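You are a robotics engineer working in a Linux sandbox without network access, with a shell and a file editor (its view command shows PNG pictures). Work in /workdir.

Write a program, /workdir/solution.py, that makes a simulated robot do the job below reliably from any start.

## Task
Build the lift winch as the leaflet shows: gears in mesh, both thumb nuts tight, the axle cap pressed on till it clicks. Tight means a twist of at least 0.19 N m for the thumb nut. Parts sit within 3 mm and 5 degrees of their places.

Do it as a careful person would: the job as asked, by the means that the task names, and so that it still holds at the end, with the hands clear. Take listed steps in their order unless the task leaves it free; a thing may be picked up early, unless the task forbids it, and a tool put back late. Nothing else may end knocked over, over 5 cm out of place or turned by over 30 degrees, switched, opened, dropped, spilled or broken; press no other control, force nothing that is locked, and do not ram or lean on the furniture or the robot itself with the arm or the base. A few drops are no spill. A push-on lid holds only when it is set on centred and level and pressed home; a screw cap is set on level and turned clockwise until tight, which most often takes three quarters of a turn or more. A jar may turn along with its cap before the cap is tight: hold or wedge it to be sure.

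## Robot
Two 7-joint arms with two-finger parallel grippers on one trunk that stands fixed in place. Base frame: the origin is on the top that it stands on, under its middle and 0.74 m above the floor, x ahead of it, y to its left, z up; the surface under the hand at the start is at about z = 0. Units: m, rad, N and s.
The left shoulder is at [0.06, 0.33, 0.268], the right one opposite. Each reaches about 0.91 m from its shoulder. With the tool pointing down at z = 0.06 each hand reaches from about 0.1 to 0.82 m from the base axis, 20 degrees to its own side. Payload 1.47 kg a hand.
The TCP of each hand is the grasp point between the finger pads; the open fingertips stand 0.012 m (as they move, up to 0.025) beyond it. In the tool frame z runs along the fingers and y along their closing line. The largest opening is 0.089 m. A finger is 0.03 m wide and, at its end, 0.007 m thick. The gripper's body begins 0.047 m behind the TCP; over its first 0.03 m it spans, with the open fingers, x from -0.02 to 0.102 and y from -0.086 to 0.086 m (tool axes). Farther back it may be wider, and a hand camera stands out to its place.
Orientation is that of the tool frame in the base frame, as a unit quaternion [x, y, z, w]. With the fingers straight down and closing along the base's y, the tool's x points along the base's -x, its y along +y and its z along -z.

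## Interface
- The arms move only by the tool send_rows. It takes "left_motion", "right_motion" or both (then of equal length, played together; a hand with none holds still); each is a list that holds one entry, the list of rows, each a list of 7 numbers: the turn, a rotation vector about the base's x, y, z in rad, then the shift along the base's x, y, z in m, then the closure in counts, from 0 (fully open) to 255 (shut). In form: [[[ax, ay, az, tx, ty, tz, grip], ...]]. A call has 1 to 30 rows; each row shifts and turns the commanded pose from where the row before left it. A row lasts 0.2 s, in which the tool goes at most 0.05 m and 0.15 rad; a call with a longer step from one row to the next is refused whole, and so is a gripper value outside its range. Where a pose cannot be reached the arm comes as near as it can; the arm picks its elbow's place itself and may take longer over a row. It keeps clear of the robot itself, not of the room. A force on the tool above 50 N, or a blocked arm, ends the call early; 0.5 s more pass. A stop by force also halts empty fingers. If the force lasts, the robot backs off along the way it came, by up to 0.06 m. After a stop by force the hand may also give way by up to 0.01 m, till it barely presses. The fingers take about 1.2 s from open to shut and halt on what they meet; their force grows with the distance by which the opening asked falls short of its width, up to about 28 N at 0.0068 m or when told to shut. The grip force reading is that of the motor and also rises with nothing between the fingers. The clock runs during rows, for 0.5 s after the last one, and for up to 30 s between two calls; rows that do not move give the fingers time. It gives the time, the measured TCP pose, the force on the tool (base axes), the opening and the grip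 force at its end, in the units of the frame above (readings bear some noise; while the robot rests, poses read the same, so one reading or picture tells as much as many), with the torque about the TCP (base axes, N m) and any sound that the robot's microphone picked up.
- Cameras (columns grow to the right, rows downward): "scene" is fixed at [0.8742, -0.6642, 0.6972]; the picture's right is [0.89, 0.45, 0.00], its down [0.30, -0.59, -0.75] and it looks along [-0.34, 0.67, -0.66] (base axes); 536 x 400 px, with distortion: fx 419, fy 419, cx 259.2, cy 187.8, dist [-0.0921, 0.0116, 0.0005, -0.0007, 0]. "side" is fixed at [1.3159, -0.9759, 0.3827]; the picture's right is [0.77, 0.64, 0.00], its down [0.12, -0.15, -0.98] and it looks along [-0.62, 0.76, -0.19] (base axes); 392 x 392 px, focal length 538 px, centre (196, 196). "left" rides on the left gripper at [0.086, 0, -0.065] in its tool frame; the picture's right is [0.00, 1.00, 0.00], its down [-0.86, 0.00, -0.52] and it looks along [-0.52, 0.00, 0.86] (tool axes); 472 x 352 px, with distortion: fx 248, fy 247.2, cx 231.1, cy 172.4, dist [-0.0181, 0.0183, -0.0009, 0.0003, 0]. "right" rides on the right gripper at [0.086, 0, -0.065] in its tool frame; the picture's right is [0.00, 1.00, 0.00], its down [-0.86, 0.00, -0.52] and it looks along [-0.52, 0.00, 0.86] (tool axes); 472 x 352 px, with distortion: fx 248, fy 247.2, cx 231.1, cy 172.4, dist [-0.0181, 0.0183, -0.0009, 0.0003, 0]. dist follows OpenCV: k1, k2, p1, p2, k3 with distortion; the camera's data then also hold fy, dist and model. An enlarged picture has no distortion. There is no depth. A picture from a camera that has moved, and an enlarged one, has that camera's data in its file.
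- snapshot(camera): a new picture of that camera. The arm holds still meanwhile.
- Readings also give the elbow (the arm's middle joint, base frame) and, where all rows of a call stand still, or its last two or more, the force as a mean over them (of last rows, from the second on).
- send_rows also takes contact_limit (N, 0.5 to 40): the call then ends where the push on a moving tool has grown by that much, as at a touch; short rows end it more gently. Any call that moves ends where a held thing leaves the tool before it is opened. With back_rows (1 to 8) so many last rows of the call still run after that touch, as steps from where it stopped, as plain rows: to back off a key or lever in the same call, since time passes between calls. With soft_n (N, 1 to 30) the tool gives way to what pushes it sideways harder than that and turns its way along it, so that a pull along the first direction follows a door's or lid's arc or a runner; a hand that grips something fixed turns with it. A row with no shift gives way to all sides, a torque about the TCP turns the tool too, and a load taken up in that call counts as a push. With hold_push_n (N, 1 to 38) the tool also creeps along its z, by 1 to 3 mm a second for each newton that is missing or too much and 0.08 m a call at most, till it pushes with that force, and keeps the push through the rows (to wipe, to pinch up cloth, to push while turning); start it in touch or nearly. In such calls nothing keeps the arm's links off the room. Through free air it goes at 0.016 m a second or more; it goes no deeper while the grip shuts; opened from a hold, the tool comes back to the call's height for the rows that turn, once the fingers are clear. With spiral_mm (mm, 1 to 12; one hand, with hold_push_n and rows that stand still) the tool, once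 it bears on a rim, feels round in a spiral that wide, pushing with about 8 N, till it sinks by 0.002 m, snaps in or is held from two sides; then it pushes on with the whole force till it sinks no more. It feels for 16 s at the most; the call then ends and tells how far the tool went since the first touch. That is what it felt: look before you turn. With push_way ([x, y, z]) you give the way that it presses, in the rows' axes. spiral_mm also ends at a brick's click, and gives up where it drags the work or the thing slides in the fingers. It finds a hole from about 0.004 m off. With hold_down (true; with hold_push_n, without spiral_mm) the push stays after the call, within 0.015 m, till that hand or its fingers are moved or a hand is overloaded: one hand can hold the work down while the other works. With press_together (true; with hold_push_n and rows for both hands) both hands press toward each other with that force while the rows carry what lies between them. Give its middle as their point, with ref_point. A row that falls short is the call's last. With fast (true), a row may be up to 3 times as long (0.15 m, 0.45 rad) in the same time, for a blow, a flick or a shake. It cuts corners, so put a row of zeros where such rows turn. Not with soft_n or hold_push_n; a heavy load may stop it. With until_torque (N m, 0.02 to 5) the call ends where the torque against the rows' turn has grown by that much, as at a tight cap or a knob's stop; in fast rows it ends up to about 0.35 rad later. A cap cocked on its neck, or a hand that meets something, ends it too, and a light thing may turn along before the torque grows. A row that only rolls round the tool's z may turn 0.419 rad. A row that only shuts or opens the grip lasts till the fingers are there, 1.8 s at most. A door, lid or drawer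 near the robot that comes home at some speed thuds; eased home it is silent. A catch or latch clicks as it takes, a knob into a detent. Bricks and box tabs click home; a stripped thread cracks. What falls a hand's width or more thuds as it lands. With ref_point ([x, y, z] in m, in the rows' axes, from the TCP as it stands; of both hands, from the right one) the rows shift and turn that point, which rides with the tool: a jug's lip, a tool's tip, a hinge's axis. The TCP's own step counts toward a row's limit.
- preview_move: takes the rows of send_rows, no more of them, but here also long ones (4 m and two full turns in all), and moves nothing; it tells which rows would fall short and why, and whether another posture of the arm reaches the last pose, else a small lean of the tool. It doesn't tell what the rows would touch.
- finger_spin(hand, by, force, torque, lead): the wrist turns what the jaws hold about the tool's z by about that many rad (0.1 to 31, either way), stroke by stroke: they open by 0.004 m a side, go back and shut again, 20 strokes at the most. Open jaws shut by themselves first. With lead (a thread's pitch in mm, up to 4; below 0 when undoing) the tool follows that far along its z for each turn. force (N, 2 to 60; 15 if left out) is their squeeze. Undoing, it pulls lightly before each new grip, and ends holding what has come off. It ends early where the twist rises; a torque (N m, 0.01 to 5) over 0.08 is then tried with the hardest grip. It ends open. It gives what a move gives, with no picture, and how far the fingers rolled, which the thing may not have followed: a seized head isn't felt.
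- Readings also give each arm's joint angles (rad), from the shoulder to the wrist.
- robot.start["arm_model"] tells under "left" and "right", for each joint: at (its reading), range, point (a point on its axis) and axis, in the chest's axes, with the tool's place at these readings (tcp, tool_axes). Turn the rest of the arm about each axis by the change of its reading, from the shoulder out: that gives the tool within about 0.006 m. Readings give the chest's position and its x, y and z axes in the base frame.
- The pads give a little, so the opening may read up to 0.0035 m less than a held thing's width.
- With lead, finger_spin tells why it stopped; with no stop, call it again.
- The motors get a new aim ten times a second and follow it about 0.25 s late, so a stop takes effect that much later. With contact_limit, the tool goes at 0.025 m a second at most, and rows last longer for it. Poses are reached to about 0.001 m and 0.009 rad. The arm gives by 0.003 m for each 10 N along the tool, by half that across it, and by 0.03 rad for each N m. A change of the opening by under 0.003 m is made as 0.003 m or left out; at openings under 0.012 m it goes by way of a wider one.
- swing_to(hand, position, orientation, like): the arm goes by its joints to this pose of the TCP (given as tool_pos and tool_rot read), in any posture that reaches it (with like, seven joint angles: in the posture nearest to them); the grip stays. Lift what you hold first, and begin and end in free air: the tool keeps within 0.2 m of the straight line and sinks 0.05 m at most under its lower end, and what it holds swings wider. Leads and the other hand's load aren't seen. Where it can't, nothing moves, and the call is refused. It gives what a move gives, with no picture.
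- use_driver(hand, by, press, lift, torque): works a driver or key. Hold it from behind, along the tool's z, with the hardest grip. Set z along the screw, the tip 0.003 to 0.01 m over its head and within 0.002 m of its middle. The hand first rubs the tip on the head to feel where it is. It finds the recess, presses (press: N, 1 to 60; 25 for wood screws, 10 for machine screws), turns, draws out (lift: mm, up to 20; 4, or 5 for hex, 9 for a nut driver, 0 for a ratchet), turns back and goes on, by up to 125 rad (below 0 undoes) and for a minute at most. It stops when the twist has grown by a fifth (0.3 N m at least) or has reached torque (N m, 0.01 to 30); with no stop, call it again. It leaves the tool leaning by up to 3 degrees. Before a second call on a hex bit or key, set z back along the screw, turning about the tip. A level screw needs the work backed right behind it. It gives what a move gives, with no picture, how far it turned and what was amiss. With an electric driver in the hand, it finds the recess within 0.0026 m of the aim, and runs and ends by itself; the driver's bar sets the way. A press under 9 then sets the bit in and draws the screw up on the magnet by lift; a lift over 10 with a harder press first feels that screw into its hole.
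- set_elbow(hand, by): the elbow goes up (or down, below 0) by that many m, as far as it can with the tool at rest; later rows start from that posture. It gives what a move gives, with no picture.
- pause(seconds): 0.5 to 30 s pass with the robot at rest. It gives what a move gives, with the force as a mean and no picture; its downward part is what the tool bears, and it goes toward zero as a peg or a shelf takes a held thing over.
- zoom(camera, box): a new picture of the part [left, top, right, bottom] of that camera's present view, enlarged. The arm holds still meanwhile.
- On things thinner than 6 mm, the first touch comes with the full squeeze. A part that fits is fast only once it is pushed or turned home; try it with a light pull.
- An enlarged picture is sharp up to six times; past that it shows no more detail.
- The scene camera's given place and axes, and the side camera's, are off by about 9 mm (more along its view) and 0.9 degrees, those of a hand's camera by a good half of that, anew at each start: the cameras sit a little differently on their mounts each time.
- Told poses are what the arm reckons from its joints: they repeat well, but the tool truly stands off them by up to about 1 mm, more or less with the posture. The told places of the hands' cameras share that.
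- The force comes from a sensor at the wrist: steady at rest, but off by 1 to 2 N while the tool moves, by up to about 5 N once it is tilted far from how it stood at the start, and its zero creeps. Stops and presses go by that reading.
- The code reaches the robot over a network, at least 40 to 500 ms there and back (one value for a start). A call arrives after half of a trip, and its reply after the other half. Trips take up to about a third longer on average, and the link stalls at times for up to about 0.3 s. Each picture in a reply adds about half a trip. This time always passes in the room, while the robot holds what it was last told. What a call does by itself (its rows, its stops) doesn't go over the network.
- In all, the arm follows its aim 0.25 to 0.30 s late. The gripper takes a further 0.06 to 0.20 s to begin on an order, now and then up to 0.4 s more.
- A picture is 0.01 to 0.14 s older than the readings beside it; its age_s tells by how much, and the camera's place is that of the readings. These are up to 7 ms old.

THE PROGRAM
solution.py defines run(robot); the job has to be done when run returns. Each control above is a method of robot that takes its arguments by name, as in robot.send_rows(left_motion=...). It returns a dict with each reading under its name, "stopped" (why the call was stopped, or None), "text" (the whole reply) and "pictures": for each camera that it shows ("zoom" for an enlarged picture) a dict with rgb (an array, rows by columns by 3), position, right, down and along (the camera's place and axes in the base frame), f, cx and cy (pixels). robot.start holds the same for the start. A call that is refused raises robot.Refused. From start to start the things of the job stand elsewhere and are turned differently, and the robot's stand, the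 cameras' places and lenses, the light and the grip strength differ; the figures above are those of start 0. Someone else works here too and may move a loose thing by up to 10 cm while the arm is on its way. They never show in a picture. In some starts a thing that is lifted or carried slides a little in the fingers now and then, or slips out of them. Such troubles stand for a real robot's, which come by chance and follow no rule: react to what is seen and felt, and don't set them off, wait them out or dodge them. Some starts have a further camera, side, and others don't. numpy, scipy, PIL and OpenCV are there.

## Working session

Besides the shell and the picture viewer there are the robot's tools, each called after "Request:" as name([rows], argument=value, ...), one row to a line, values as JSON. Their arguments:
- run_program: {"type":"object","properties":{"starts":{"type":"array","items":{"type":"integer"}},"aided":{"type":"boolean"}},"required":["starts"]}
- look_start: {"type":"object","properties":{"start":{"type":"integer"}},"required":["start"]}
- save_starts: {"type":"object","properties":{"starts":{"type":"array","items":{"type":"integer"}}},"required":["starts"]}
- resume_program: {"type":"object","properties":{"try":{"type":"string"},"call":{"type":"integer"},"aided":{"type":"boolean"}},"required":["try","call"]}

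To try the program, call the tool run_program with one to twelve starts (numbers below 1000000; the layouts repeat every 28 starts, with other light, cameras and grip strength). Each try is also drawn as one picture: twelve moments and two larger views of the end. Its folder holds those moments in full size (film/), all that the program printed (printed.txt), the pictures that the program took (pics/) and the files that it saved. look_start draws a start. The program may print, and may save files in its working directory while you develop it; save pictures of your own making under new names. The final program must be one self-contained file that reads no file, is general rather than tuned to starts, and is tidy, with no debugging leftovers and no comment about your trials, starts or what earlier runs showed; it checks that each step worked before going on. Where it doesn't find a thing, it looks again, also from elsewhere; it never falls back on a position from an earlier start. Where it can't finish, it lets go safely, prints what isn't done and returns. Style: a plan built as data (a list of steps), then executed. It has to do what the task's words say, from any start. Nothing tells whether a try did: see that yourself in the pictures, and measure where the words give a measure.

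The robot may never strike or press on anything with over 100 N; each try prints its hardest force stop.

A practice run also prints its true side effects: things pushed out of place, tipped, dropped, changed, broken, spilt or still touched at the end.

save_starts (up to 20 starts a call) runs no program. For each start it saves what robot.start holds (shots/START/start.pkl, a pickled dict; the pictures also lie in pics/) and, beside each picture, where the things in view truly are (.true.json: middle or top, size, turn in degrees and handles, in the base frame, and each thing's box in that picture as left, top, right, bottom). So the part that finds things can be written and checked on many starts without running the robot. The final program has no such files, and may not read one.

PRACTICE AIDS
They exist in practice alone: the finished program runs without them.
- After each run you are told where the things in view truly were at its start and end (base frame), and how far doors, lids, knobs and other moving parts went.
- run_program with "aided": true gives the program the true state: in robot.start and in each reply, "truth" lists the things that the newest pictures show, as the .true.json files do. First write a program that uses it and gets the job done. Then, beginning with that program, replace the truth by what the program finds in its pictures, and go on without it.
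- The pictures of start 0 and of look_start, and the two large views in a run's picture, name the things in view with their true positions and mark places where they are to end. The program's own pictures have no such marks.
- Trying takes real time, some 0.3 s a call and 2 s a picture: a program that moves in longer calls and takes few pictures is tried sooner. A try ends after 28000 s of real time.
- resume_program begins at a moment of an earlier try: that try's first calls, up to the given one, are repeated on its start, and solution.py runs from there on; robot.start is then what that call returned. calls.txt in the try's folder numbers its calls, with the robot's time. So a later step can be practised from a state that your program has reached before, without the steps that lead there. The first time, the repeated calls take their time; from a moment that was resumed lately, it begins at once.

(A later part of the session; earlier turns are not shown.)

```bash
cd /workdir; cat src/g_arm.py src/e_chain.py
```

```text
# --------------------------------------------------------------------------------------
# Moving an arm
# --------------------------------------------------------------------------------------

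TRAVEL_HEIGHT = 0.13  # over the tallest pin
HAND_BALLS = np.array([(0, 0, -0.01), (0, 0, -0.09), (0.08, 0, -0.07)]), np.array([0.055, 0.085, 0.04])


def slant(tool):
    return angle_between(tool[:3, 2], -UP)


def way_out(tool):
    """The steepest direction in which the hand can leave without moving along its closing line."""
    return -tool[:3, 2] if slant(tool) < 6 else unit(UP - tool[:3, 1] * tool[2, 1])


class Arm:
    def __init__(self, robot, readings, world, hand):
        self.robot, self.readings, self.world, self.hand = robot, readings, world, hand
        self.side = 1 if hand == "left" else -1
        chest = pose(readings["chest position"], np.array(readings["chest axes"]).T)
        self.chain = Chain(readings["arm_model"][hand], chest, self.side)
        self.camera = Camera()
        self.lens = readings["pictures"][hand]
        self.mount = inverse(self.tool) @ View(self.lens, self.camera).told
        self.aim = self.tool  # the pose last commanded
        self.counts = 0
        self.idle_force = self.force  # as it last read in free air
        self.part, self.hold = None, None  # what it holds, and that part's pose in the tool frame
        self.width = 0  # of the part that it last closed on
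        self.other = None
        self.parking = self.level_pose((0.42, self.side * 0.47, 0.3), 120)
        self.parked_balls = self.balls(next(self.chain.postures(self.parking)))

    @property
    def tool(self):
        rotation = Rotation.from_quat(self.readings[f"{self.hand}_tool_rot"])
        return pose(self.readings[f"{self.hand}_tool_pos"], rotation.as_matrix())

    @property
    def joints(self):
        return np.array(self.readings[f"{self.hand}_joint angles"])

    @property
    def opening(self):
        return self.readings[f"{self.hand}_gripper_width"]

    @property
    def force(self):
        return np.array(self.readings[f"{self.hand}_ft_force"])

    def call(self, control, **arguments):
        try:
            reply = getattr(self.robot, control)(**arguments)
        except self.robot.Refused as refusal:
            raise NoWay(f"{control} was refused: {refusal}")
        self.readings.update(reply)
        if self.part and ("left the tool" in (reply["stopped"] or "") or self.opening < 7 * MM):
            name, self.part, self.aim, self.world.stale = self.part.name, None, self.tool, True
            raise Trouble(f"the {name} slipped out of the fingers")
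        return reply

    def balls(self, joints):
        centres = np.vstack([self.chain.balls(joints), apply(self.chain.tool_at(joints), HAND_BALLS[0])])
        return centres, np.r_[self.chain.radii, HAND_BALLS[1]]

    def link_room(self, joints, other_balls):
        """The room between the links and the things, and between the two arms."""
        (centres, radii), (others, other_radii) = self.balls(joints), other_balls
        between = np.linalg.norm(centres[:, None] - others, axis=2) - radii[:, None] - other_radii
        links = slice(len(self.chain.radii))
        return min(between.min() - 20 * MM, self.world.room_for_balls(centres[links], radii[links]))

    def lowest(self, tool):
        """The height of the lowest point of the hand, or of the part in it."""
        heights = [apply(tool, gripper(0).corners)[:, 2].min()]
        if self.part:
            heights.append(apply(tool @ self.hold, self.part.shape.corners)[:, 2].min())
        return min(heights)

    def hand_room(self, tool):
        """The room round the hand, also over any part that stands where it is not expected."""
        room = self.world.room(gripper(self.opening), tool, enough=min(25 * MM, self.lowest(tool) - 0.09))
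        return self.world.room(self.part.shape, tool @ self.hold, enough=room) if self.part else room

    def postures(self, goal, then=None):
        """(cost, joints) for the goal, best first; then is a pose to go on to in a line."""
        found = []
        for joints in self.chain.postures(goal):
            path = [joints] if then is None else [joints, self.chain.solve(then, joints)]
            if path[-1] is None or self.chain.spare(path[-1]) < 0.08:
                continue
            room = min(self.link_room(each, self.other.parked_balls) for each in path)
            spare = min(self.chain.spare(each) for each in path)
            stretch = min(each[3] for each in path)
            if room > 0:
                cost = 2 * max(0, 1 - room / 0.04) + 3 * max(0, 0.5 - spare) + 2 * max(0, 1 - stretch)
                found.append((cost + 0.2 * abs(joints[2]), joints))
        return sorted(found, key=lambda entry: entry[0])

    def swing_is_clear(self, start, end):
        """Whether the hand and the links stay clear; near the ends as clear as they are there."""
        ends = [self.hand_room(self.chain.tool_at(joints)) for joints in (start, end)]
        count = int(np.abs(end - start)[:6].max() / 0.04 + abs(end - start)[6] / 0.2) + 2
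        other_balls = self.other.balls(self.other.joints)
        needed = min(0, self.link_room(start, other_balls) - 2 * MM)
        return all(self.link_room(joints, other_balls) > needed
                   and self.hand_room(self.chain.tool_at(joints)) > min(*ends, 15 * MM) - 2 * MM
                   for joints in np.linspace(start, end, count + 1)[1:-1])

    def routes(self, end):
        yield [end]
        for height in (0.06, 0.15):
            first, last = (self.chain.solve(shift(z=height) @ self.chain.tool_at(joints), joints)
                           for joints in (self.joints, end))
            for route in ([last, end], [first, end], [first, last, end]):
                if all(joints is not None and self.chain.spare(joints) > 0.05 for joints in route):
                    yield route
        for _, middle in self.postures(self.level_pose((0.45, self.side * 0.25, 0.35), 160)):
            yield [middle, end]

    def level_pose(self, position, yaw):
        """The tool pointing down, turned by yaw the way that this arm's wrist can turn."""
        return pose(position) @ turn("z", self.side * yaw) @ DOWN

    def travel(self, goal, then=None):
        """Swing through free air to the goal, with the other arm out of the way."""
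        if goal is not self.parking:
            self.other.park()
        for _, end in self.postures(goal, then):
            for route in self.routes(end):
                if all(self.swing_is_clear(*leg) for leg in zip([self.joints] + route, route)):
                    for joints in route[:-1]:
                        self.swing(self.chain.tool_at(joints), joints)
                    return self.swing(goal, end)
        raise NoWay(f"the {self.hand} arm finds no clear way")

    def swing(self, goal, joints):
        stopped = self.call("swing_to", hand=self.hand, position=goal[:3, 3].tolist(), like=joints.tolist(),
                            orientation=Rotation.from_matrix(goal[:3, :3]).as_quat().tolist())["stopped"]
        self.aim, self.idle_force = self.tool if stopped else goal, self.force
        self.check(stopped)

    def check(self, stopped):
        if stopped:
            self.world.stale = True
            raise Trouble(f"the {self.hand} arm was stopped: {stopped}")

    def follow(self, poses, **options):
        """Pass through the poses, one a row. Returns why the arm was stopped, if it was."""
        rows = [[*rotation_between(start, end).tolist(), *(end - start)[:3, 3].tolist(), self.counts]
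                for start, end in zip([self.aim] + poses, poses)]
        for first in range(0, len(rows), 30):
            motion = {f"{self.hand}_motion": [rows[first:first + 30]]}
            stopped = self.call("send_rows", **motion, **options)["stopped"]
            if stopped:
                self.aim = self.tool
                return stopped
        self.aim = self.tool if "hold_push_n" in options or "soft_n" in options else poses[-1]
        return None

    def glide(self, goal, step=25 * MM, **options):
        """Go to the goal in a straight line."""
        way, spin = (goal - self.aim)[:3, 3], rotation_between(self.aim, goal)
        count = int(max(np.linalg.norm(way) / step, np.linalg.norm(spin) / 0.12)) + 1
        poses = [pose(self.aim[:3, 3] + way * share, cv2.Rodrigues(spin * share)[0] @ self.aim[:3, :3])
                 for share in np.arange(1, count + 1) / count]
        return self.follow(poses, **options)

    def glide_true(self, goal, **options):
        """Glide so that the measured pose, not the commanded one, ends at the goal."""
        lag = pose((self.aim - self.tool)[:3, 3])
        return self.glide(lag @ pose(goal[:3, 3], self.aim[:3, :3] @ self.tool[:3, :3].T @ goal[:3, :3]), **options)

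    def twist(self, axis, degrees, step=5, **options):
        """Turn the tool about the z of the frame axis."""
        count = int(abs(degrees) / step) + 1
        return self.follow([axis @ turn("z", degrees * share) @ inverse(axis) @ self.aim
                            for share in np.arange(1, count + 1) / count], **options)

    def set_fingers(self, opening):
        self.counts = round(float(np.interp(opening / MM, OPENINGS, COUNTS)))
        self.follow([self.aim])

    def correct_depth(self, error):
        """The held part is lower by error than it looked, so farther along the line of sight."""
        sight = self.hold[:3, 3] - (self.mount @ self.camera.correction)[:3, 3]
        self.hold = pose(sight * error / -(self.tool[:3, :3] @ sight)[2]) @ self.hold

    def raised(self, tool, way=UP):
        """The pose from which the hand, and a part in it, can travel."""
        return pose(way * max(0, TRAVEL_HEIGHT - self.lowest(tool)) / way[2]) @ tool

    def rise(self, **options):
        goal = self.raised(self.aim, way_out(self.aim))
        if np.linalg.norm(goal - self.aim) > MM:
            self.check(self.glide(goal, **options))

    def is_parked(self):
        return np.linalg.norm((self.parking - self.tool)[:3, 3]) < 0.02

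    def park(self):
        if not self.is_parked():
            self.travel(self.parking)

    def with_eye_at(self, eye, yaw):
        """The tool pointing down and turned by yaw, with its camera at the eye."""
        return self.level_pose(eye, yaw) @ pose(-self.mount[:3, 3])

    def facing(self, target, yaw, lean, distance):
        """The tool pose whose camera looks at the target, lean degrees from straight down."""
        camera = pose(target) @ turn("z", yaw) @ DOWN @ turn("y", -lean) @ turn("z", 90) @ shift(z=-distance)
        return camera @ inverse(self.mount @ self.camera.correction)

    def blinds(self):
        return [(Volume(fingers(self.opening / MM)), self.tool)]

    def snapshot(self, camera):
        return self.call("snapshot", camera=camera)["pictures"][camera]

    def whole_view(self):
        return View(self.snapshot(self.hand), self.camera, self.blinds())

    def zoom(self, box):
        return self.call("zoom", camera=self.hand, box=[int(edge) for edge in box])["pictures"]["zoom"]

    def look(self, target, span):
        """An enlarged picture that is span high at the target."""
        local = apply(inverse(self.tool @ self.mount @ self.camera.correction), target)
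        size = np.array(self.lens["rgb"].shape[1::-1])
        scale = self.lens["f"] / max(local[2], 0.03)
        half = size / 2 * np.clip(span * scale / size[1], 1 / 6, 1)
        centre = np.clip(local[:2] * scale + (self.lens["cx"], self.lens["cy"]), half, size - half)
        return View(self.zoom([*(centre - half), *(centre + half)]), self.camera, self.blinds())

    def panorama(self):
        """The view above the fingers, enlarged three times."""
        width, height = np.array(self.lens["rgb"].shape[1::-1]) // 3
        tiles = [self.zoom([column * width, row * height, (column + 1) * width + 1, (row + 1) * height + 1])
                 for row in range(2) for column in range(3)]
        return View(stitch(tiles), self.camera, self.blinds())


# --------------------------------------------------------------------------------------
# An arm's joints
# --------------------------------------------------------------------------------------

DOWN = turn("y", 180)


def skew(vector):
    return np.cross(np.eye(3), vector)


class Chain:
    """Forward and inverse kinematics, from the arm model that the robot tells."""

    def __init__(self, model, chest, side):
        self.side = side  # 1 for the left arm, -1 for the right one
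        self.at = np.array(model["at"])
        self.limits = np.array(model["range"])
        self.points = apply(chest, model["point"])
        self.axes = unit(np.array(model["axis"]) @ chest[:3, :3].T)
        self.tool = chest @ pose(model["tcp"], Rotation.from_matrix(np.array(model["tool_axes"]).T).as_matrix())
        self.skews = np.array([skew(axis) for axis in self.axes])
        self.squares = self.skews @ self.skews
        self.owners, self.centres, self.radii = map(np.array, zip(*self.casing()))

    def casing(self):
        """Balls that cover the links: the link, the centre and the radius of each."""
        _, shoulder, upper, elbow, wrist, _, flange = self.points
        rising, inward = unit(upper - shoulder), -self.side * self.axes[1]
        fore = self.axes[4] * np.sign(self.axes[4] @ (wrist - elbow))
        for along, aside in ((0, 0.085), (0.06, 0.085), (0.12, 0.075), (0.15, 0.02), (0.21, 0)):
            yield 1, shoulder + rising * along + inward * aside, 0.05
        for aside in (-0.05, 0, 0.05):
            yield 2, elbow + self.axes[3] * aside, 0.048
        for back in (0.25, 0.19, 0.12, 0.06, 0):
            yield 4, wrist - fore * back, 0.047
        yield 4, wrist - self.side * self.axes[5] * 0.04, 0.042
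        for back in (0.185, 0.25):
            yield 5, apply(self.tool, (0, 0, -back)), 0.048

    def balls(self, joints):
        links = self.links(joints)[self.owners]
        return np.einsum("kij,kj->ki", links[:, :3, :3], self.centres) + links[:, :3, 3]

    def links(self, joints):
        """How far each link has moved from where the model has it."""
        angles = (joints - self.at)[:, None, None]
        links = np.tile(np.eye(4), (7, 1, 1))
        links[:, :3, :3] += np.sin(angles) * self.skews + (1 - np.cos(angles)) * self.squares
        links[:, :3, 3] = self.points - np.einsum("kij,kj->ki", links[:, :3, :3], self.points)
        for k in range(1, 7):
            links[k] = links[k - 1] @ links[k]
        return links

    def tool_at(self, joints):
        return self.links(joints)[-1] @ self.tool

    def solve(self, goal, joints, free=range(7)):
        """Joint angles near the given ones that reach the goal, or None."""
        joints, free = np.array(joints, float), list(free)
        for _ in range(30):
            links = self.links(joints)
            tool = links[-1] @ self.tool
            error = np.r_[goal[:3, 3] - tool[:3, 3], 0.3 * cv2.Rodrigues(goal[:3, :3] @ tool[:3, :3].T)[0].ravel()]
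            if np.abs(error).max() < 0.2 * MM:
                return joints
            axes = np.einsum("kij,kj->ki", links[:, :3, :3], self.axes)
            points = np.einsum("kij,kj->ki", links[:, :3, :3], self.points) + links[:, :3, 3]
            slopes = np.hstack([np.cross(axes, tool[:3, 3] - points), 0.3 * axes])[free]
            step = slopes @ np.linalg.solve(slopes.T @ slopes + 1e-4 * np.eye(6), error)
            joints[free] += step * min(1, 0.6 / np.abs(step).max())
        return None

    def spare(self, joints):
        """How far the joint nearest to its limit is from it."""
        return min((joints - self.limits[:, 0]).min(), (self.limits[:, 1] - joints).min())

    def postures(self, goal, spare=0.1):
        """Joint angles that reach the goal, with the elbow up and swivelled to either side."""
        wrist = apply(goal, (0, 0, -0.25)) - self.points[0]
        bearing = -self.side * np.arctan2(wrist[1], wrist[0])
        for swivel in (0, -0.45, -0.9, 0.45, 0.9):
            seed = np.array([bearing - swivel, 0.2, swivel, 1.7, 0, 1.24, 0])
            tool = self.tool_at(seed)
            roll = inverse(tool) @ tip_over(goal[:3, 2], tool[:3, 2]) @ goal
            seed[6] = np.arctan2(roll[1, 0], roll[0, 0]) * np.sign(self.axes[6] @ self.tool[:3, 2])
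            joints = self.solve(goal, seed, (0, 1, 3, 4, 5, 6))
            if joints is None and swivel == 0:
                return
            if joints is not None:
                joints[[4, 6]] = wrap(joints[[4, 6]], 2 * np.pi)
                if self.spare(joints) > spare:
                    yield joints


# --------------------------------------------------------------------------------------
# The gripper, in mm in its tool frame
# --------------------------------------------------------------------------------------

OPENINGS = (0, 10.3, 19, 36.7, 54.2, 68.4, 88.8)
COUNTS = (255, 225, 200, 150, 100, 60, 0)
FINGERTIPS = (24.7, 25.5, 25.5, 24.9, 22.4, 19.5, 13)  # how far they reach beyond the TCP
PAD_HALF_WIDTH, PAD_LENGTH = 15 * MM, 38 * MM


def fingertip(opening):
    return np.interp(opening / MM, OPENINGS, FINGERTIPS) * MM


def fingers(millimetres):
    inner, tip, palm = millimetres / 2, fingertip(millimetres * MM) / MM, 50 + 0.4 * millimetres
    pieces = [prism(oblong(-15, 15, inner, inner + 7), tip - 16, tip),
              prism(oblong(-15, 15, inner, inner + 13), tip - 38, tip - 16),
              np.array([ring(oblong(-18, 18, 8, palm), -47),
                        ring(oblong(-15, 15, inner + 2, inner + 22), tip - 38)])]
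    return pieces + [apply(turn("z", 180), piece) for piece in pieces]


def jaws(opening):
    """The two fingertips as the hand's camera sees them."""
    inner, tip = opening / MM / 2, fingertip(opening) / MM - 2.2
    pieces = [prism(oblong(-15, 15, inner + 2, inner + 7), tip - 37.5, tip),
              prism(oblong(-14, 14, inner, inner + 2), tip - 36.5, tip - 1)]
    return Shape(pieces + [apply(turn("z", 180), piece) for piece in pieces], spacing=1.5)


def under_fingers(opening):
    inner, tip = opening / MM / 2, fingertip(opening) / MM
    piece = prism(oblong(-15, 15, inner, inner + 7), tip, tip + 10)
    return Shape([piece, apply(turn("z", 180), piece)])


@functools.cache
def gripper_at(millimetres):
    palm = 50 + 0.4 * millimetres
    return Shape(fingers(millimetres) + [prism(oblong(-30, 30, -palm, palm), -80, -47),
                                         prism(oblong(0, 104, -25, 25), -110, -52),
                                         prism(oblong(-57, 42, -55, 55), -150, -77)], spacing=3)


def gripper(opening):
    return gripper_at(round(opening / MM))
```

```bash
cd /workdir; cat src/f_world.py src/k_plan.py; cat dev/devtools.py dev/run_dev.py dev/build.py dev/lib.py dev/lg
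```

```text
# --------------------------------------------------------------------------------------
# What is known of the things on the table
# --------------------------------------------------------------------------------------

SURE, DOUBTFUL = 0.36, 0.18  # scores of a part's fit


class Trouble(Exception):
    """Something did not go as meant."""


class NoWay(Trouble):
    """An arm cannot get to a pose; nothing has moved."""


class Hopeless(Trouble):
    """Trying again would not help."""


@dataclass(eq=False)
class Thing:
    name: str
    shape: Shape
    colour: str
    margin: float = 1.2 * MM  # the least distance to keep from it
    kind: Kind = None
    frame: np.ndarray = None  # None while it is held or not found
    seat: np.ndarray = None  # its pose on the base, once it is fitted
    not_at: list = field(default_factory=list)  # places where a close look did not find it

    @property
    def middle(self):
        return apply(self.frame, self.shape.middle)


class World:
    def __init__(self):
        self.base = Thing("winch base", BASE, "green")
        self.board = Thing("project board", BOARD, "wood")
        self.leaflet = Thing("leaflet", LEAFLET, "white", 6 * MM)
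        self.tub = Thing("tub", None, "blue", 8 * MM)
        self.parts = [Thing(name, kind.shape, kind.colour, kind=kind)
                      for name, kind in KIT.items() for _ in range(kind.count)]
        self.bumps = []  # where a finger has met something that is not known otherwise
        self.stale = False  # whether things may have moved since the table was last looked over
        self.clear_spots = []  # places on the board that look bare

    def things(self, without=()):
        everything = [self.board, self.base, *self.parts, *self.bumps, self.leaflet, self.tub]
        return [thing for thing in everything if thing.frame is not None and thing not in without]

    def fitted(self):
        return [part for part in self.parts if part.seat is not None]

    def loose(self):
        return [part for part in self.parts if part.seat is None]

    def level(self, points):
        """The height of the table, the board, the base or a fitted part under each point."""
        levels, ground = np.zeros(len(points)), points * (1, 1, 0)
        for thing in (self.board, self.base, *self.fitted()):
            near = np.hypot(*(ground - thing.middle)[:, :2].T) < thing.shape.bulk.radius
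            back, sky = inverse(thing.frame), thing.middle * (1, 1, 0) + 20 * UP
            free = thing.shape.bulk.clear_share(apply(back, ground[near]), apply(back, sky), 0)
            levels[near] = np.maximum(levels[near], (1 - free) * sky[2])
        return levels

    def is_possible(self, part, frame):
        """Whether the part can rest at this pose: not sunk, afloat, or inside another thing."""
        corners = apply(frame, part.shape.bulk.corners)
        over = (corners[:, 2] - self.level(corners)).min()
        near_base = np.linalg.norm((corners.mean(0) - self.base.middle)[:2]) < 0.12
        if corners[:, 2].min() < -5 * MM or over > (0.09 if near_base else 0.016):
            return False
        core = apply(frame, part.shape.core)
        if any(np.linalg.norm(core.mean(0) - place) < 8 * MM for place in part.not_at):
            return False
        return all(np.mean(thing.shape.distance(apply(inverse(thing.frame), core)) < -MM) < 0.2
                   for thing in self.things([part, *self.bumps])
                   if np.linalg.norm(thing.middle - core[0]) < thing.shape.radius + 0.1)

    def place_base(self, frame):
        self.base.frame = frame
        for part in self.fitted():
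            part.frame = frame @ part.seat

    def blinds(self, without=()):
        return [(thing.shape.bulk, thing.frame) for thing in self.things([*without, *self.bumps])]

    def hidden_share(self, part, eye):
        points = apply(part.frame, part.shape.core)
        return np.any([volume.hides(apply(inverse(frame), points), apply(inverse(frame), eye))
                       for volume, frame in self.blinds([part])], 0).mean()

    def room(self, shape, frame, without=(), enough=25 * MM):
        """How much room the shape has at this pose, beyond the margins; no more than enough."""
        room = min(enough, apply(frame, shape.bulk.corners)[:, 2].min() - self.board.margin)
        for thing in self.things(without):
            if room < 0:
                break
            gap = thing.shape.bulk.gap(shape.bulk, inverse(thing.frame) @ frame, room + thing.margin)
            room = gap - thing.margin
        return room

    def room_for_balls(self, centres, radii):
        room = (centres[:, 2] - radii).min()
        for thing in self.things():
            near = np.linalg.norm(centres - thing.middle, axis=1) < thing.shape.bulk.radius + 0.12
            if near.any():
                gaps = thing.shape.bulk.distance(apply(inverse(thing.frame), centres[near])) - radii[near]
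                room = min(room, gaps.min() - thing.margin)
        return room

    def area(self):
        """Points a little over all places where a loose part may lie."""
        xs, ys = np.arange(-0.40, 0.21, 4 * MM), np.arange(-0.56, 0.64, 4 * MM)
        points = apply(self.board.frame, list(itertools.product(xs, ys, [0])))
        points[:, 2] = self.level(points) + 10 * MM
        return points

    def look_at_spot(self, part, spot, views, upright):
        """The part's best (pose, score) near the spot, either standing or any other way."""
        shape = part.shape
        grain = float(np.clip(shape.radius / 14, 2 * MM, 5 * MM))
        views = [view for view in views if view.shows([spot + 0.02 * UP], border=10)[0]]
        views = sorted(views, key=lambda view: -view.scale(spot))[:4 if upright else 3]
        if not views:
            return None, 0.0
        levels, counts = np.unique(np.round(self.level(spot + lattice(30 * MM, 3 * MM)) / grain), return_counts=True)
        levels = levels[counts > 0.06 * counts.sum()] * grain
        if part.kind.flats:
            levels = np.r_[levels, levels + 9 * MM]
        frames = [pose(spot) @ frame for frame in resting_poses(part.kind, upright)]
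        frame, score = locate(part, frames, lattice(max(14 * MM, shape.radius), grain, levels), views, grain,
                              self.blinds([self.board, part]), tries=2 if upright else 5,
                              allowed=lambda frame: self.is_possible(part, frame), leeway=(8, 15))
        if frame is None:
            return None, 0.0
        witnesses = sum(view.shows(apply(frame, shape.core)).mean() for view in views)
        return frame, score * min(1, witnesses / 2) * part.kind.likelihood(frame) ** 2

    def look_for(self, part, views, upright):
        """The part's best (pose, score) in views of the whole table."""
        area, size = self.area(), np.sort(part.shape.high - part.shape.low)[1]
        values = promise(views, area, self.blinds([self.board]), part.colour, size)
        best = None, 0.0
        for spot in peaks(area, values, max(14 * MM, part.shape.radius), 12 if upright else 7):
            for posture in {True, upright}:
                best = best_of([best, self.look_at_spot(part, spot, views, posture)])
            if best[1] > SURE:
                break
        return best

    def find_parts(self, views, parts, least):
        """Bear out the parts' poses, and look for those that are not where they were."""
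        for part in parts:
            if part.frame is not None:
                frame, score = refine(part, part.frame, views, 3 * MM, self.blinds([part]), leeway=(8, 15))
                log("kept", part.name, score, inverse(part.frame) @ frame)
                part.frame = frame if score > 0.8 * SURE else None
        for upright, needed in ((True, SURE), (False, least)):
            for part in parts:
                if part.frame is None:
                    frame, score = self.look_for(part, views, upright)
                    log("search", part.name, upright, score, frame)
                    part.frame = part.kind.right_way_up(frame) if score > needed else None

    def close_fit(self, part, views):
        """The part's best (pose, score) near where it is thought to be, in close views of it."""
        kind, middle, blinds = part.kind, pose(part.middle), self.blinds([part])
        frames = [part.frame @ turn("z", roll) for roll in np.arange(0, kind.period % 360 or 1, 22.5)]
        if not kind.reversible:
            frames.append(middle @ turn(part.frame[:3, 0], 180) @ inverse(middle) @ part.frame)
        frames += [self.look_at_spot(part, part.middle * (1, 1, 0), views, upright)[0] for upright in (True, False)]
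        found = [refine(part, frame, views, 2.5 * MM, blinds) for frame in frames if frame is not None]
        log("candidates", [(round(kind.tilt(f)), round(s, 2)) for f, s in found])
        frame, score = best_of((frame, score * kind.likelihood(frame)) for frame, score in found
                               if self.is_possible(part, frame))
        if frame is None:
            return None, 0.0
        frame = kind.right_way_up(frame)
        if kind.tilt(frame) < max(3, np.degrees(2 * MM / part.shape.radius)):
            middle = pose(apply(frame, part.shape.middle))
            frame = middle @ tip_over(frame[:3, 2], UP) @ inverse(middle) @ frame
            frame, _ = fit(part.shape, frame, views, (1, 0.6), blinds, (5, (0.01, 0.01, 10)))
        return frame, score

    def track(self, thing, views, reach, yaws, grain):
        """The best (pose, score) of a large thing that stands within reach of where it was."""
        middle = pose(thing.middle)
        frames = [middle @ turn("z", yaw) @ inverse(middle) @ thing.frame for yaw in yaws]
        return locate(thing, frames, lattice(reach, grain), views, grain, self.blinds([thing]),
                      leeway=((30, 30, 0.1), (0.01, 0.01, 10)))

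    def find_fixtures(self, views):
        """Bear out the poses of the base, the board and the leaflet, or find where they have gone."""
        for thing in (self.base, self.board, self.leaflet):
            frame, score = self.track(thing, views, 10 * MM, (0,), 5 * MM)
            log("fixture", thing.name, score, inverse(thing.frame) @ frame)
            if score < 0.3:
                moved, moved_score = self.track(thing, views, 0.12, range(0, 360, 5), 7 * MM)
                log("fixture far", thing.name, moved_score, inverse(thing.frame) @ moved)
                frame = moved if moved_score > 1.5 * score else frame
            if thing is not self.base:
                thing.frame = frame
                continue
            self.place_base(frame)
            free, _ = fit(BASE, frame, views, (5, 3, 1.5, 0.7), self.blinds([thing]))
            if np.abs(apply(free, BASE.corners) - apply(frame, BASE.corners)).max() > 3 * MM:
                self.place_base(free)

    def find_clear_spots(self, views):
        xs, ys = np.arange(-0.11, 0.07, 0.01), np.arange(-0.24, 0.29, 0.01)
        area = apply(self.board.frame, list(itertools.product(xs, ys, [BOARD_TOP])))
        clutter = promise(views, area, [], "any", 40 * MM)
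        self.clear_spots = [spot + BOARD_TOP * UP for spot in peaks(area, -clutter, 0.045, 10)]

    def find_tub(self, views):
        """Box in the large patch that looks blue at its foot and its rim in all views that show it."""
        grid = np.stack(np.meshgrid(np.arange(0, 700, 5), np.arange(-750, 750, 5), [0]), -1)[:, :, 0]
        votes, witnesses = np.zeros((2, *grid.shape[:2]))
        for view, points in itertools.product(views, (grid * MM, (grid + UP * TUB_RIM) * MM)):
            shown = view.shows(points.reshape(-1, 3)).reshape(votes.shape)
            votes += shown & (tint(sample(view.rgb, view.project(points)), self.tub.colour) > 0.5)
            witnesses += shown
        mask = cv2.morphologyEx(np.uint8((votes >= 2) & (votes > 0.6 * witnesses)), cv2.MORPH_OPEN, np.ones((3, 3)))
        count, labels = cv2.connectedComponents(mask)
        patch = max((grid[labels == label] for label in range(1, count)), key=len, default=None)
        if patch is not None and np.ptp(patch, 0).max() > 80:
            (_, y0, _), (x1, y1, _) = patch.min(0) - 5, patch.max(0) + 5
            self.tub.shape = Shape([prism(oblong(0, x1, y0, y1), 0, TUB_RIM),
                                    prism(oblong(0, x1 - 20, y0 + 20, y1 - 20), 0, TUB_LOAD)], spacing=50)
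            self.tub.frame = np.eye(4)


# --------------------------------------------------------------------------------------
# The plan, in the leaflet's order
# --------------------------------------------------------------------------------------

PLAN = [
    Step("find", "board, leaflet and base"),
    Step("calibrate", "left camera"),
    Step("calibrate", "right camera"),
    Step("survey", "parts"),
    Step("fit", "double gear", ("blue",), 14),
    Step("fit", "brass collar", ("red",), 14),
    Step("fit", "drive pinion", ("yellow",), 14, wiggle=(15, -8, 8)),
    Step("fit", "drum gear", ("red",), 26, wiggle=(7.5, -4, 4)),
    Step("fit", "string drum", ("red",), 36, meets=64, wiggle=(15, 30, 45, 37, 22, 7, -7, -15, -22, -30, -37)),
    Step("fit", "white spacer", ("blue",), 36),
    Step("fit", "black pillar", ("front stud",), 14),
    Step("fit", "black pillar", ("back stud",), 14),
    Step("fit", "top plate", tuple(PINS), 65, meets=86.4, holes=(-85, 85)),
    Step("fit", "thumb nut", ("front stud",), 79.6),
    Step("tighten", "thumb nut", ("front stud",), 73),
    Step("fit", "thumb nut", ("back stud",), 79.6),
    Step("tighten", "thumb nut", ("back stud",), 73),
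    Step("fit", "winch crank", ("yellow",), 75, meets=87, holes=(-7, 7), pointing=-90, square_of="drive pinion"),
    Step("fit", "axle cap", ("yellow",), 92),
    Step("press", "axle cap", ("yellow",), 87),
]


def run(robot):
    job = Job(robot)
    left_to_do = list(itertools.dropwhile(job.carry_out, PLAN))
    job.withdraw()
    print("Not done: " + "; ".join(map(str, left_to_do)) if left_to_do else "The winch is built.")
# dev-only helpers, appended to the sources by build.py
import pickle as _pk, time as _tm, os as _os
np.set_printoptions(precision=2,suppress=True,linewidth=200)
_N=[0]; _JOB=[None]; _T0=_tm.time()
def v6(T): return '['+' '.join(f'{x:.1f}' for x in np.r_[T[:3,3]*1000,np.degrees(Rotation.from_matrix(T[:3,:3]).as_rotvec())])+']'
def _overlay(view,items):
    im=view.rgb.copy()
    for k,it in enumerate(items):
        if it[1] is None: continue
        _,px,_=seen_edges(it[0],it[1],view,it[2] if len(it)>2 else ())
        for p in px: cv2.circle(im,(int(p[0]*16),int(p[1]*16)),12,[(0,255,0),(255,0,255),(0,255,255)][k%3],-1,cv2.LINE_AA,4)
    return im
def log(*a,views=(),items=()):
    out=[]
    for x in a:
        if isinstance(x,np.ndarray) and x.shape==(4,4): out.append(v6(x))
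        elif isinstance(x,(float,np.floating)): out.append(f'{x:.4g}')
        else: out.append(str(x).replace('\n',' | '))
    if views:
        _os.makedirs('dbg',exist_ok=True); _N[0]+=1
        for k,v in enumerate(views): cv2.imwrite(f'dbg/{_N[0]:03d}_{k}_{str(a[0]).replace(" ","_")}.jpg',_overlay(v,items)[...,::-1],[1,88])
        out.append(f'#{_N[0]}')
        _pk.dump(dict(a=[x for x in a if isinstance(x,(str,float,np.ndarray))],items=[it[1] for it in items],views=[dict(rgb=cv2.imencode('.jpg',v.rgb,[1,97])[1],f=v.f,centre=v.centre,pose=v.pose,blinds=[(b.pieces,f) for b,f in v.blinds]) for v in views],
            arms=[(m.tool,m.opening,m.hold,m.part and m.part.name) for m in _JOB[0].arms] if _JOB[0] else None),open(f'dbg/{_N[0]:03d}.pkl','wb'))
    j=_JOB[0]
    with open('log.txt','a') as f: print(f'{j.readings["time"]:.0f}s c{_CALLS[0]}' if j else '',*out,file=f)
_CALLS=[0]
class Counted:
    def __init__(s,r): s._r=r; s.start=r.start; s.Refused=r.Refused
    def __getattr__(s,k):
        f=getattr(s._r,k)
        def g(**kw):
            _CALLS[0]+=1
            return f(**kw)
        return g
def seed_truth(job,truth):
    w=job.world; used=[]
    for t in truth:
        F=pose(t['centre'])@turn('z',t['yaw'])
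        if t['name']=='winch leaflet': w.leaflet.frame=pose((*t['centre'][:2],0))@turn('z',t['yaw']-90)@shift(x=.0965)
        elif t['name']=='winch project board': w.board.frame=pose((*t['centre'][:2],0))@turn('z',t['yaw']-90)
        elif t['name']=='winch base': w.base.frame=F@shift(z=-.049)
        else:
            p=[p for p in w.parts if p.name==t['name'] and p not in used][0]; used.append(p)
            p.frame=F@pose(-p.shape.bulk.middle)
    w.tub.frame=np.eye(4); w.tub.shape=Shape([prism(oblong(0,327,-650,-420),0,86)],spacing=50)
def save_state(job,name):
    w=job.world
    _pk.dump(dict(things=[(t.frame,t.seat) for t in [w.base,w.board,w.leaflet,w.tub,*w.parts]],tub=w.tub.shape and w.tub.shape.pieces,spots=w.clear_spots,
        arms=[(a.camera.correction,a.mount,a.counts,a.aim,a.width) for a in job.arms],calls=_CALLS[0],start=_START[0],readings={k:v for k,v in job.readings.items() if k!='pictures'}),open(name,'wb'))
_START=[None]
def load_state(robot,name):
    S=_pk.load(open(name,'rb')); _START[0]=S['start']; _CALLS[0]=S['calls']
    now=robot.start; robot.start=S['start']
    job=Job(robot); job.readings.update(S['readings']); w=job.world
    for t,(f,s) in zip([w.base,w.board,w.leaflet,w.tub,*w.parts],S['things']): t.frame,t.seat=f,s
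    w.tub.shape=S['tub'] and Shape(S['tub'],spacing=50); w.clear_spots=S['spots']
    for a,(c,m,n,aim,wd) in zip(job.arms,S['arms']): a.camera.correction,a.mount,a.counts,a.aim,a.width=c,m,n,aim,wd
    return job
RESUME=None; LAST=99
def run(robot):
    robot=Counted(robot)
    if RESUME:
        job=load_state(robot,f'/workdir/runs/{RESUME[0]}/state{RESUME[1]}.pkl'); first=RESUME[1]
    else:
        _START[0]=dict(robot.start); job=Job(robot); first=0
    _JOB[0]=job
    for k,step in enumerate(PLAN):
        if k<first or k>LAST: continue
        save_state(job,f'state{k}.pkl'); log('=====',k,step)
        if not job.carry_out(step): print('Not done from',k,step); break
    else: print('done')
    save_state(job,'state99.pkl')
    job.withdraw()
    import resource
    print('real',round(_tm.time()-_T0),'MB',resource.getrusage(0).ru_maxrss//1000)
import glob,sys
src=''.join(open(f).read() for f in sorted(glob.glob('/workdir/src/*.py')))
tail=open('/workdir/dev/devtools.py').read()+open('/workdir/dev/'+sys.argv[1]).read()
for a in sys.argv[2:]: tail+='\n'+a+'\n'
compile(src+tail,'solution.py','exec')
open('/workdir/solution.py','w').write(src+tail)
import glob as _g
for _f in sorted(_g.glob('/workdir/src/*.py')):
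    exec(compile(open(_f).read(),_f,'exec'))
import pickle
def log(*a,**k): pass
np.set_printoptions(precision=4,suppress=True,linewidth=160)
from mont import mont
def overlay(view,items,up=2,crop=None):
    im=cv2.resize(view.rgb,None,fx=up,fy=up,interpolation=cv2.INTER_CUBIC)
    for k,it in enumerate(items):
        shape,frame=it[:2]
        _,px,_=seen_edges(shape,frame,view,it[2] if len(it)>2 else ())
        for p in (px+0.5)*up-0.5: cv2.circle(im,(int(p[0]*16),int(p[1]*16)),16,[(0,255,0),(255,0,255),(0,255,255)][k%3],-1,cv2.LINE_AA,4)
    return im
def vec6(T): return np.r_[T[:3,3]*1000,np.degrees(Rotation.from_matrix(T[:3,:3]).as_rotvec())]
def tune(build,params,groups,names=None,rounds=3,span=(2.0,0.8,0.3),reach=(1.5,.7,.5),camera=None,leeway=(20,30)):
    """groups: list of [frame, views]; scans each parameter for the best edge support"""
    def score(sh,tol):
        t=[]
        for g in groups:
            for v in g[1]:
                m=Matches(sh,g[0],v,tol*2.5*MM,())
                if len(m.points): t.append(m.errors(g[0],max(tol*MM*m.scale,.8))[1])
        return np.concatenate(t).mean()
    for r in range(rounds):
        for g in groups: g[0],s=fit(build(**params),g[0],g[1],reach,camera=camera,leeway=leeway)
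        for k in names or params:
            xs=params[k]+np.linspace(-1,1,9)*span[r]
            ss=np.array([score(build(**{**params,k:x}),max(span[r]/3,.2)) for x in xs])
            i=ss.argmax(); w=np.maximum(ss-(ss.max()-0.3*(ss.max()-ss.min())),0)+1e-12*(np.arange(9)==4)
            params[k]=float((xs*w).sum()/w.sum())
        print({k:round(v,2) for k,v in params.items()},round(s,3),flush=True)
    return params
TT=pickle.load(open('/workdir/truth.pkl','rb'))
def truth(n,name): return [t for t in TT[n] if t['name']==name]
def logdir(n): return f'/workdir/runs/{"008" if n==6 else "009"}_start{n}'
SETS=[0,2,3,4,5,6,8,9,10,11,12,13]
def load(n,calibrated=True):
    import os
    L=pickle.load(open(logdir(n)+'/log.pkl','rb'))
    cams={h:Camera() for h in('left','right')}
    P=[l for l in L if l['tag']=='pano']
    pan=[View(stitch([l['pic'] for l in P[i:i+6]]),cams[P[i]['cam']]) for i in range(0,len(P),6)]
    cal={h:[View(l['pic'],cams[h]) for l in L if l['tag']=='cal' and l['cam']==h] for h in cams}
    f=f'/workdir/dev/cal{n}.pkl'
    if calibrated:
        c=pickle.load(open(f,'rb'))
        for h in cams: cams[h].correction=c[h]
    return cams,pan,cal
def pic(run,k,cam=None):
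    import json,glob
    f=glob.glob(f'/workdir/runs/{run}/pics/{k:03d}_*.png')[0]
    d=json.load(open(f[:-4]+'.json')); d['rgb']=cv2.imread(f)[...,::-1].copy()
    return d
#!/bin/bash
sed 's/-0\.0\([] ]\)/0\1/g; s/\([[ ]\)0\.0\([] ]\)/\10\2/g; s/\([[ ]\)0\.0\([] ]\)/\10\2/g' /workdir/runs/$1/log.txt | cut -c1-${2:-220}
```

```bash
cd /workdir; sed -n 1,300p src/j_job.py
```

```text
# --------------------------------------------------------------------------------------
# Looking
# --------------------------------------------------------------------------------------

# Where the left camera looks the table over from, against the board, with the hand's yaw.
STATIONS = (
    (((-0.255, 0.19, 0.45), 5), ((-0.045, 0.39, 0.42), -90), ((0.155, 0.17, 0.44), 180)),
    (((-0.17, 0.33, 0.37), -40), ((0.08, 0.28, 0.37), -135), ((-0.08, 0.2, 0.42), 90),
     ((-0.03, 0.06, 0.42), 140), ((-0.14, 0.04, 0.37), 30)),
)
CALIBRATION_VIEWS = ((250, 31, 0.27), (180, 20, 0.27), (90, 31, 0.27), (20, 45, 0.29), (20, 12, 0.27),
                     (135, 31, 0.28), (300, 31, 0.28), (55, 25, 0.28), (215, 25, 0.3))  # yaw, lean, distance


class Eyes:
    """Keeps the world up to date with the arms' cameras."""

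    def __init__(self, world, arms):
        self.world, self.arms = world, arms

    def first_look(self):
        """Find the large things, moving nothing but the wrists."""
        world, near = self.world, []
        scene = [View(self.arms[0].snapshot("scene"), Camera())]
        for arm in self.arms:
            near.append(arm.whole_view())
            way = -np.sign(arm.joints[6] * arm.chain.axes[6] @ arm.chain.tool[:3, 2])
            arm.check(arm.twist(arm.aim, 180 * way, step=15))
            near.append(arm.whole_view())
        for thing, ahead in ((world.board, 0.5), (world.leaflet, 0.3)):
            thing.frame = shift(ahead)
            thing.frame, score = world.track(thing, scene, 0.25, range(-36, 37, 3), 12 * MM)
            log("scene", thing.name, score, thing.frame)
            frame, score = world.track(thing, near, 0.03, (-3, 0, 3), 6 * MM)
            log("near", thing.name, score, frame, views=near, items=[(thing.shape, frame)])
            thing.frame = frame if score > 0.15 else thing.frame
        for views in (scene, near):
            found = []
            for along in (-0.2, 0, 0.2):
                world.base.frame = world.board.frame @ shift(0, along, BOARD_TOP)
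                found.append(world.track(world.base, views, 0.16, range(0, 360, 6), 6 * MM))
            world.base.frame = best_of(found)[0]
            world.base.frame, score = world.track(world.base, near, 0.03, (0, 180), 5 * MM)
            log("near base", score, world.base.frame)
            if score > 0.2:
                return
        raise Trouble("the base is not in sight")

    def calibrate(self, arm):
        """Find how the hand's camera sits, from views of the base and of the hand's own fingers."""
        base, views, anchors = self.world.base, [], []
        arm.set_fingers(40 * MM)
        for yaw, lean, distance in CALIBRATION_VIEWS:
            try:
                arm.travel(arm.facing(base.middle, arm.side * yaw, lean, distance))
            except NoWay:
                log("no calibration view", yaw, lean)
                continue
            views.append(arm.look(base.middle, 0.2))
            if len(views) in (2, 3):
                view = arm.look(apply(arm.tool, (0, 0, 5 * MM)), 0.06)
                view.blinds = []
                anchors.append((jaws(arm.opening), arm.tool, view))
            if len(views) == 5:
                break
        if len(views) < 4:
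            raise Trouble(f"the {arm.hand} camera cannot get round the base")
        frame, _ = fit(BASE, base.frame, views, (14, 10, 7, 5, 3, 1.5, 0.7), camera=arm.camera)
        frame, _ = best_of(fit(BASE, frame @ turn("z", yaw), views) for yaw in (0, 180))
        frame, _ = fit(BASE, frame, views, (4, 3, 2, 1, 0.6), camera=arm.camera, anchors=anchors)
        scores = [fit(BASE, frame, [view], (0.6,), leeway=(0.01, 0.01))[1] for view in views]
        log("calibrated", arm.hand, np.array(scores), frame, arm.camera.correction, [round(fit(*a[:2], [a[2]], (0.6,), leeway=(0.01, 0.01))[1], 2) for a in anchors])
        if min(scores) < 0.25:
            arm.camera.correction = np.eye(4)
            base.frame, _ = self.world.track(base, [arm.whole_view()], 0.12, range(0, 360, 5), 6 * MM)
            raise Trouble(f"the {arm.hand} camera's views of the base do not agree")
        base.frame = frame

    def survey(self):
        """Look the table over; from further places too, if a part does not turn up."""
        world, views = self.world, []
        parts = [part for part in world.loose() if all(arm.part is not part for arm in self.arms)]
        for stations, least in zip(STATIONS, (0.75 * SURE, DOUBTFUL)):
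            for arm in sorted(self.arms, key=Arm.is_parked):
                for (x, y, z), yaw in stations:
                    try:
                        arm.travel(arm.with_eye_at(apply(world.board.frame, (x, arm.side * y, z)), yaw))
                    except NoWay:
                        log("no station", arm.hand, x, y)
                        continue
                    views.append(arm.panorama())
            world.find_fixtures(views)
            if world.tub.frame is None:
                world.find_tub(views)
            world.find_clear_spots(views)
            world.find_parts(views, parts, least)
            log("surveyed", views=views, items=[(thing.shape, thing.frame) for thing in world.things()])
            missing = [part for part in parts if part.frame is None]
            for part in missing:
                part.not_at.clear()
            if not missing:
                break
        world.stale = False

    def close_views(self, arm, part):
        """Views of the part, each from another side than the ones before."""
        yaws, taken = list(range(10, 360, 30)), []

        def awkwardness(yaw):
            eye = (arm.facing(part.middle, yaw, 35, 0.24) @ arm.mount)[:3, 3]
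            likeness = sum(ramp(abs(wrap(yaw - other)), 95, 20) for other in taken)
            return (abs(wrap(yaw - heading(-arm.tool[:3, 0]))) / 200 + 2 * likeness
                    + 4 * self.world.hidden_share(part, eye))

        while yaws:
            yaw = min(yaws, key=awkwardness)
            yaws.remove(yaw)
            for lean, distance in ((35, 0.24), (45, 0.29), (25, 0.28)):
                try:
                    arm.travel(arm.facing(part.middle, yaw, lean, distance))
                except NoWay:
                    continue
                taken.append(yaw)
                yield arm.look(part.middle, 0.07 + 1.3 * part.shape.radius)
                break

    def inspect(self, part):
        """Look closely at a part that is not fitted yet, and fix its pose. Returns the arm that looked."""
        frame, score = None, 0.0
        for arm in sorted(self.arms, key=lambda arm: 0.06 * arm.is_parked() - arm.side * part.middle[1]):
            views = []
            for view in self.close_views(arm, part):
                views.append(view)
                if len(views) >= 2:
                    frame, score = self.world.close_fit(part, views)
                    if len(views) == 4 or score > SURE and (len(views) == 3 or part.kind.tilt(frame) < 30):
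                        break
            if len(views) >= 2:
                break
        log("inspected", part.name, arm.hand, score, frame, part.frame, views=views, items=[(part.shape, frame)])
        if score < DOUBTFUL + 0.04:
            part.not_at.append(apply(part.frame, part.shape.core.mean(0)))
            part.frame, self.world.stale = None, True
            raise Trouble(f"the {part.name} is not where it was seen")
        part.frame = frame
        return arm

    def last_look(self, arm, part):
        """How the part stands against its known pose, seen from just above it."""
        view = arm.look(part.middle, 0.04 + 2 * part.shape.radius)
        plain = Thing(part.name, part.shape, "any")
        frame, score = refine(plain, part.frame, [view], 2 * MM, self.world.blinds([part]), leeway=((2, 2, 0.2), 0.01))
        log("last look", score, inverse(part.frame) @ frame, views=[view], items=[(part.shape, frame)])
        if score < 0.16 and view.shows(apply(frame, part.shape.core), self.world.blinds([part])).mean() > 0.5:
            raise Trouble(f"the {part.name} is no longer under the hand")
        return frame @ inverse(part.frame) if score > 0.3 else np.eye(4)

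    def sight_held_part(self, arm):
        """Fix the held part's pose in the hand; it may have slid or turned between the pads."""
        part, tool = Thing(arm.part.name, arm.part.shape, "any"), arm.tool
        frame = tool @ arm.hold
        view = arm.look(apply(frame, part.shape.middle / 2), 0.045 + 2 * part.shape.radius)
        view.blinds.append((Volume(fingers(arm.opening / MM - 2.5)), tool @ shift(z=-2.2 * MM)))
        held, score = refine(part, frame, [view], 2 * MM, leeway=((3, 1, 1), (0.05, 3, 5)), axes=tool[:3, :3])
        middle = pose(apply(frame, part.shape.middle))
        frames = [middle @ turn(tool[:3, 1], pitch) @ inverse(middle) @ frame for pitch in range(-40, 41, 10)]
        offsets = lattice(20 * MM, 1.5 * MM)[:, (0, 2, 1)] @ tool[:3, :3].T
        slid, slid_score = locate(part, frames, offsets, [view], 1.5 * MM, tries=6,
                                  leeway=((8, 1, 8), (0.05, 10, 5)), axes=tool[:3, :3])
        log("in hand", score, inverse(tool) @ held @ inverse(arm.hold), slid_score, inverse(tool) @ slid @ inverse(arm.hold), views=[view], items=[(part.shape, held), (part.shape, slid)])
        moved = np.linalg.norm((slid - frame)[:3, 3]) / (30 * MM) + angle_between(slid[:3, 2], frame[:3, 2]) / 45
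        arm.hold = inverse(tool) @ (slid if slid_score > (1.3 + 0.5 * moved ** 2) * score else held)

    def sight_base(self, arm):
        """Fix the base's pose as this hand sees it from here."""
        base = self.world.base
        view = arm.look(base.middle, 0.16)
        blinds = self.world.blinds([base]) + ([(arm.part.shape.bulk, arm.tool @ arm.hold)] if arm.part else [])
        frame, score = fit(BASE, base.frame, [view], (4, 2, 1, 0.6), blinds, ((10, 10, 1), (0.01, 0.01, 5)))
        log("base", score, inverse(base.frame) @ frame, views=[view], items=[(BASE, frame, blinds)])
        if score < 0.22:
            self.world.stale = True
            raise Trouble("the base is not where it was")
        self.world.place_base(frame)

    def gauge(self, arm, part, seat):
        """The pose on the base of a part that is somewhere up its pin from the seat, and a score."""
        base = self.world.base.frame
        view = arm.look(apply(base @ seat, part.shape.middle), 0.05 + 2 * part.shape.radius)
        frames = [base @ seat @ turn("z", roll) for roll in np.arange(0, part.kind.period % 360 or 1, 10)]
        blinds = self.world.blinds([part]) + ([(arm.part.shape.bulk, arm.tool @ arm.hold)] if arm.part else [])
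        frame, score = locate(Thing(part.name, part.shape, "any"), frames, np.outer(range(-2, 25), base[:3, 2] * MM),
                              [view], 1.2 * MM, blinds, tries=5, leeway=((0.3, 0.3, 3), (0.01, 0.01, 10)))
        log("gauged", part.name, score, inverse(base) @ frame, views=[view], items=[(part.shape, frame, blinds)])
        return inverse(base) @ frame, score


# --------------------------------------------------------------------------------------
# Handling the parts
# --------------------------------------------------------------------------------------

@dataclass
class Step:
    action: str  # the Job method that does it
    subject: str
    pins: tuple = ()
    seat: float = 0  # the height of the part's underside over the base's when the step is done, in mm
    meets: float = 0  # the height at which the part has to find its way, if not the pin's tip
    holes: tuple = (0,)  # the places along the part that have to find it
    wiggle: tuple = ()  # the turns to try in order, where teeth or a square have to match
    pointing: float = 0  # its turn against the base
    square_of: str = ""  # the part on whose square it goes

    def __str__(self):
        return f"{self.action.replace('_', ' ')}: {self.subject}" + f" ({', '.join(self.pins)})" * bool(self.pins)

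    @property
    def top(self):
        return max(PINS[pin][1] for pin in self.pins)

    @property
    def place(self):
        """The part's pose on the base."""
        return shift(np.mean([PINS[pin][0] for pin in self.pins]) * MM, 0, self.seat * MM) @ turn("z", self.pointing)

    def is_met_by(self, kind, frame):
        """Whether a part at this pose on the base is in its place."""
        off = inverse(self.place) @ frame
        turned = kind.period == 360 and abs(heading(off[:3, 0])) > 4
        return np.abs(off[:3, 3]).max() < 3 * MM and angle_between(off[:3, 2], UP) < 8 and not turned


class Hunch:
    """Guesses at how far a held part's true way onto its pins lies from the aimed pose."""

    CAPTURE = 1.15 * MM

    def __init__(self, aimed, tool, holes):
        random = np.random.default_rng(0)
        spin = np.degrees(0.45 / max(holes)) if len(holes) > 1 else 0
        errors = random.standard_t(4, (900, 3)) * (1.1 * MM, 0.7 * MM, spin)
        errors[0] = 0
        level = tip_over(tool[:3, 2], -UP)[:3, :3] @ tool[:3, :3]
        centre = pose(aimed[:3, 3])
        self.changes = [pose(level @ (x, y, 0)) @ centre @ turn("z", yaw) @ inverse(centre) for x, y, yaw in errors]
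        self.holes = np.outer(holes, (MM, 0, 0))
        self.places = np.array([apply(change @ aimed, self.holes)[:, :2] for change in self.changes])
        self.weights = np.ones(len(errors))

    def enters(self, places):
        off = np.linalg.norm(self.places - places, axis=2).max(1)
        return 1 / (1 + (off / self.CAPTURE) ** 6)

    def best(self):
        return self.changes[np.argmax([self.enters(places) @ self.weights for places in self.places])]

    def missed(self, frame):
        self.weights *= 1 - 0.92 * self.enters(apply(frame, self.holes)[:, :2])


class Job:
    ATTEMPTS = 10

    def __init__(self, robot):
        self.world, self.readings = World(), dict(robot.start)
        self.arms = [Arm(robot, self.readings, self.world, hand) for hand in ("right", "left")]
        self.arms[0].other, self.arms[1].other = self.arms[1], self.arms[0]
        self.eyes = Eyes(self.world, self.arms)

    def carry_out(self, step):
        """Do the step, again after any trouble. Returns whether it worked."""
        for attempt in range(self.ATTEMPTS):
            try:
                if attempt:
                    self.recover()
                getattr(self, step.action)(step)
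                self.world.bumps.clear()
                return True
            except Trouble as trouble:
                print(f"{step}: {trouble}")
                log("TROUBLE", trouble)
                if isinstance(trouble, Hopeless):
                    break
        return False

    def recover(self, look=True):
        """Get both hands empty and up, and the world up to date."""
        for arm in self.arms:
            if not arm.part and arm.counts == COUNTS[0]:
                arm.set_fingers(arm.width + RELEASE_PLAY)
            try:
                arm.rise(contact_limit=12)
            except Trouble:
                if not arm.part:
                    raise
                self.let_go(arm)
        if look and self.world.stale:
            self.eyes.survey()
```

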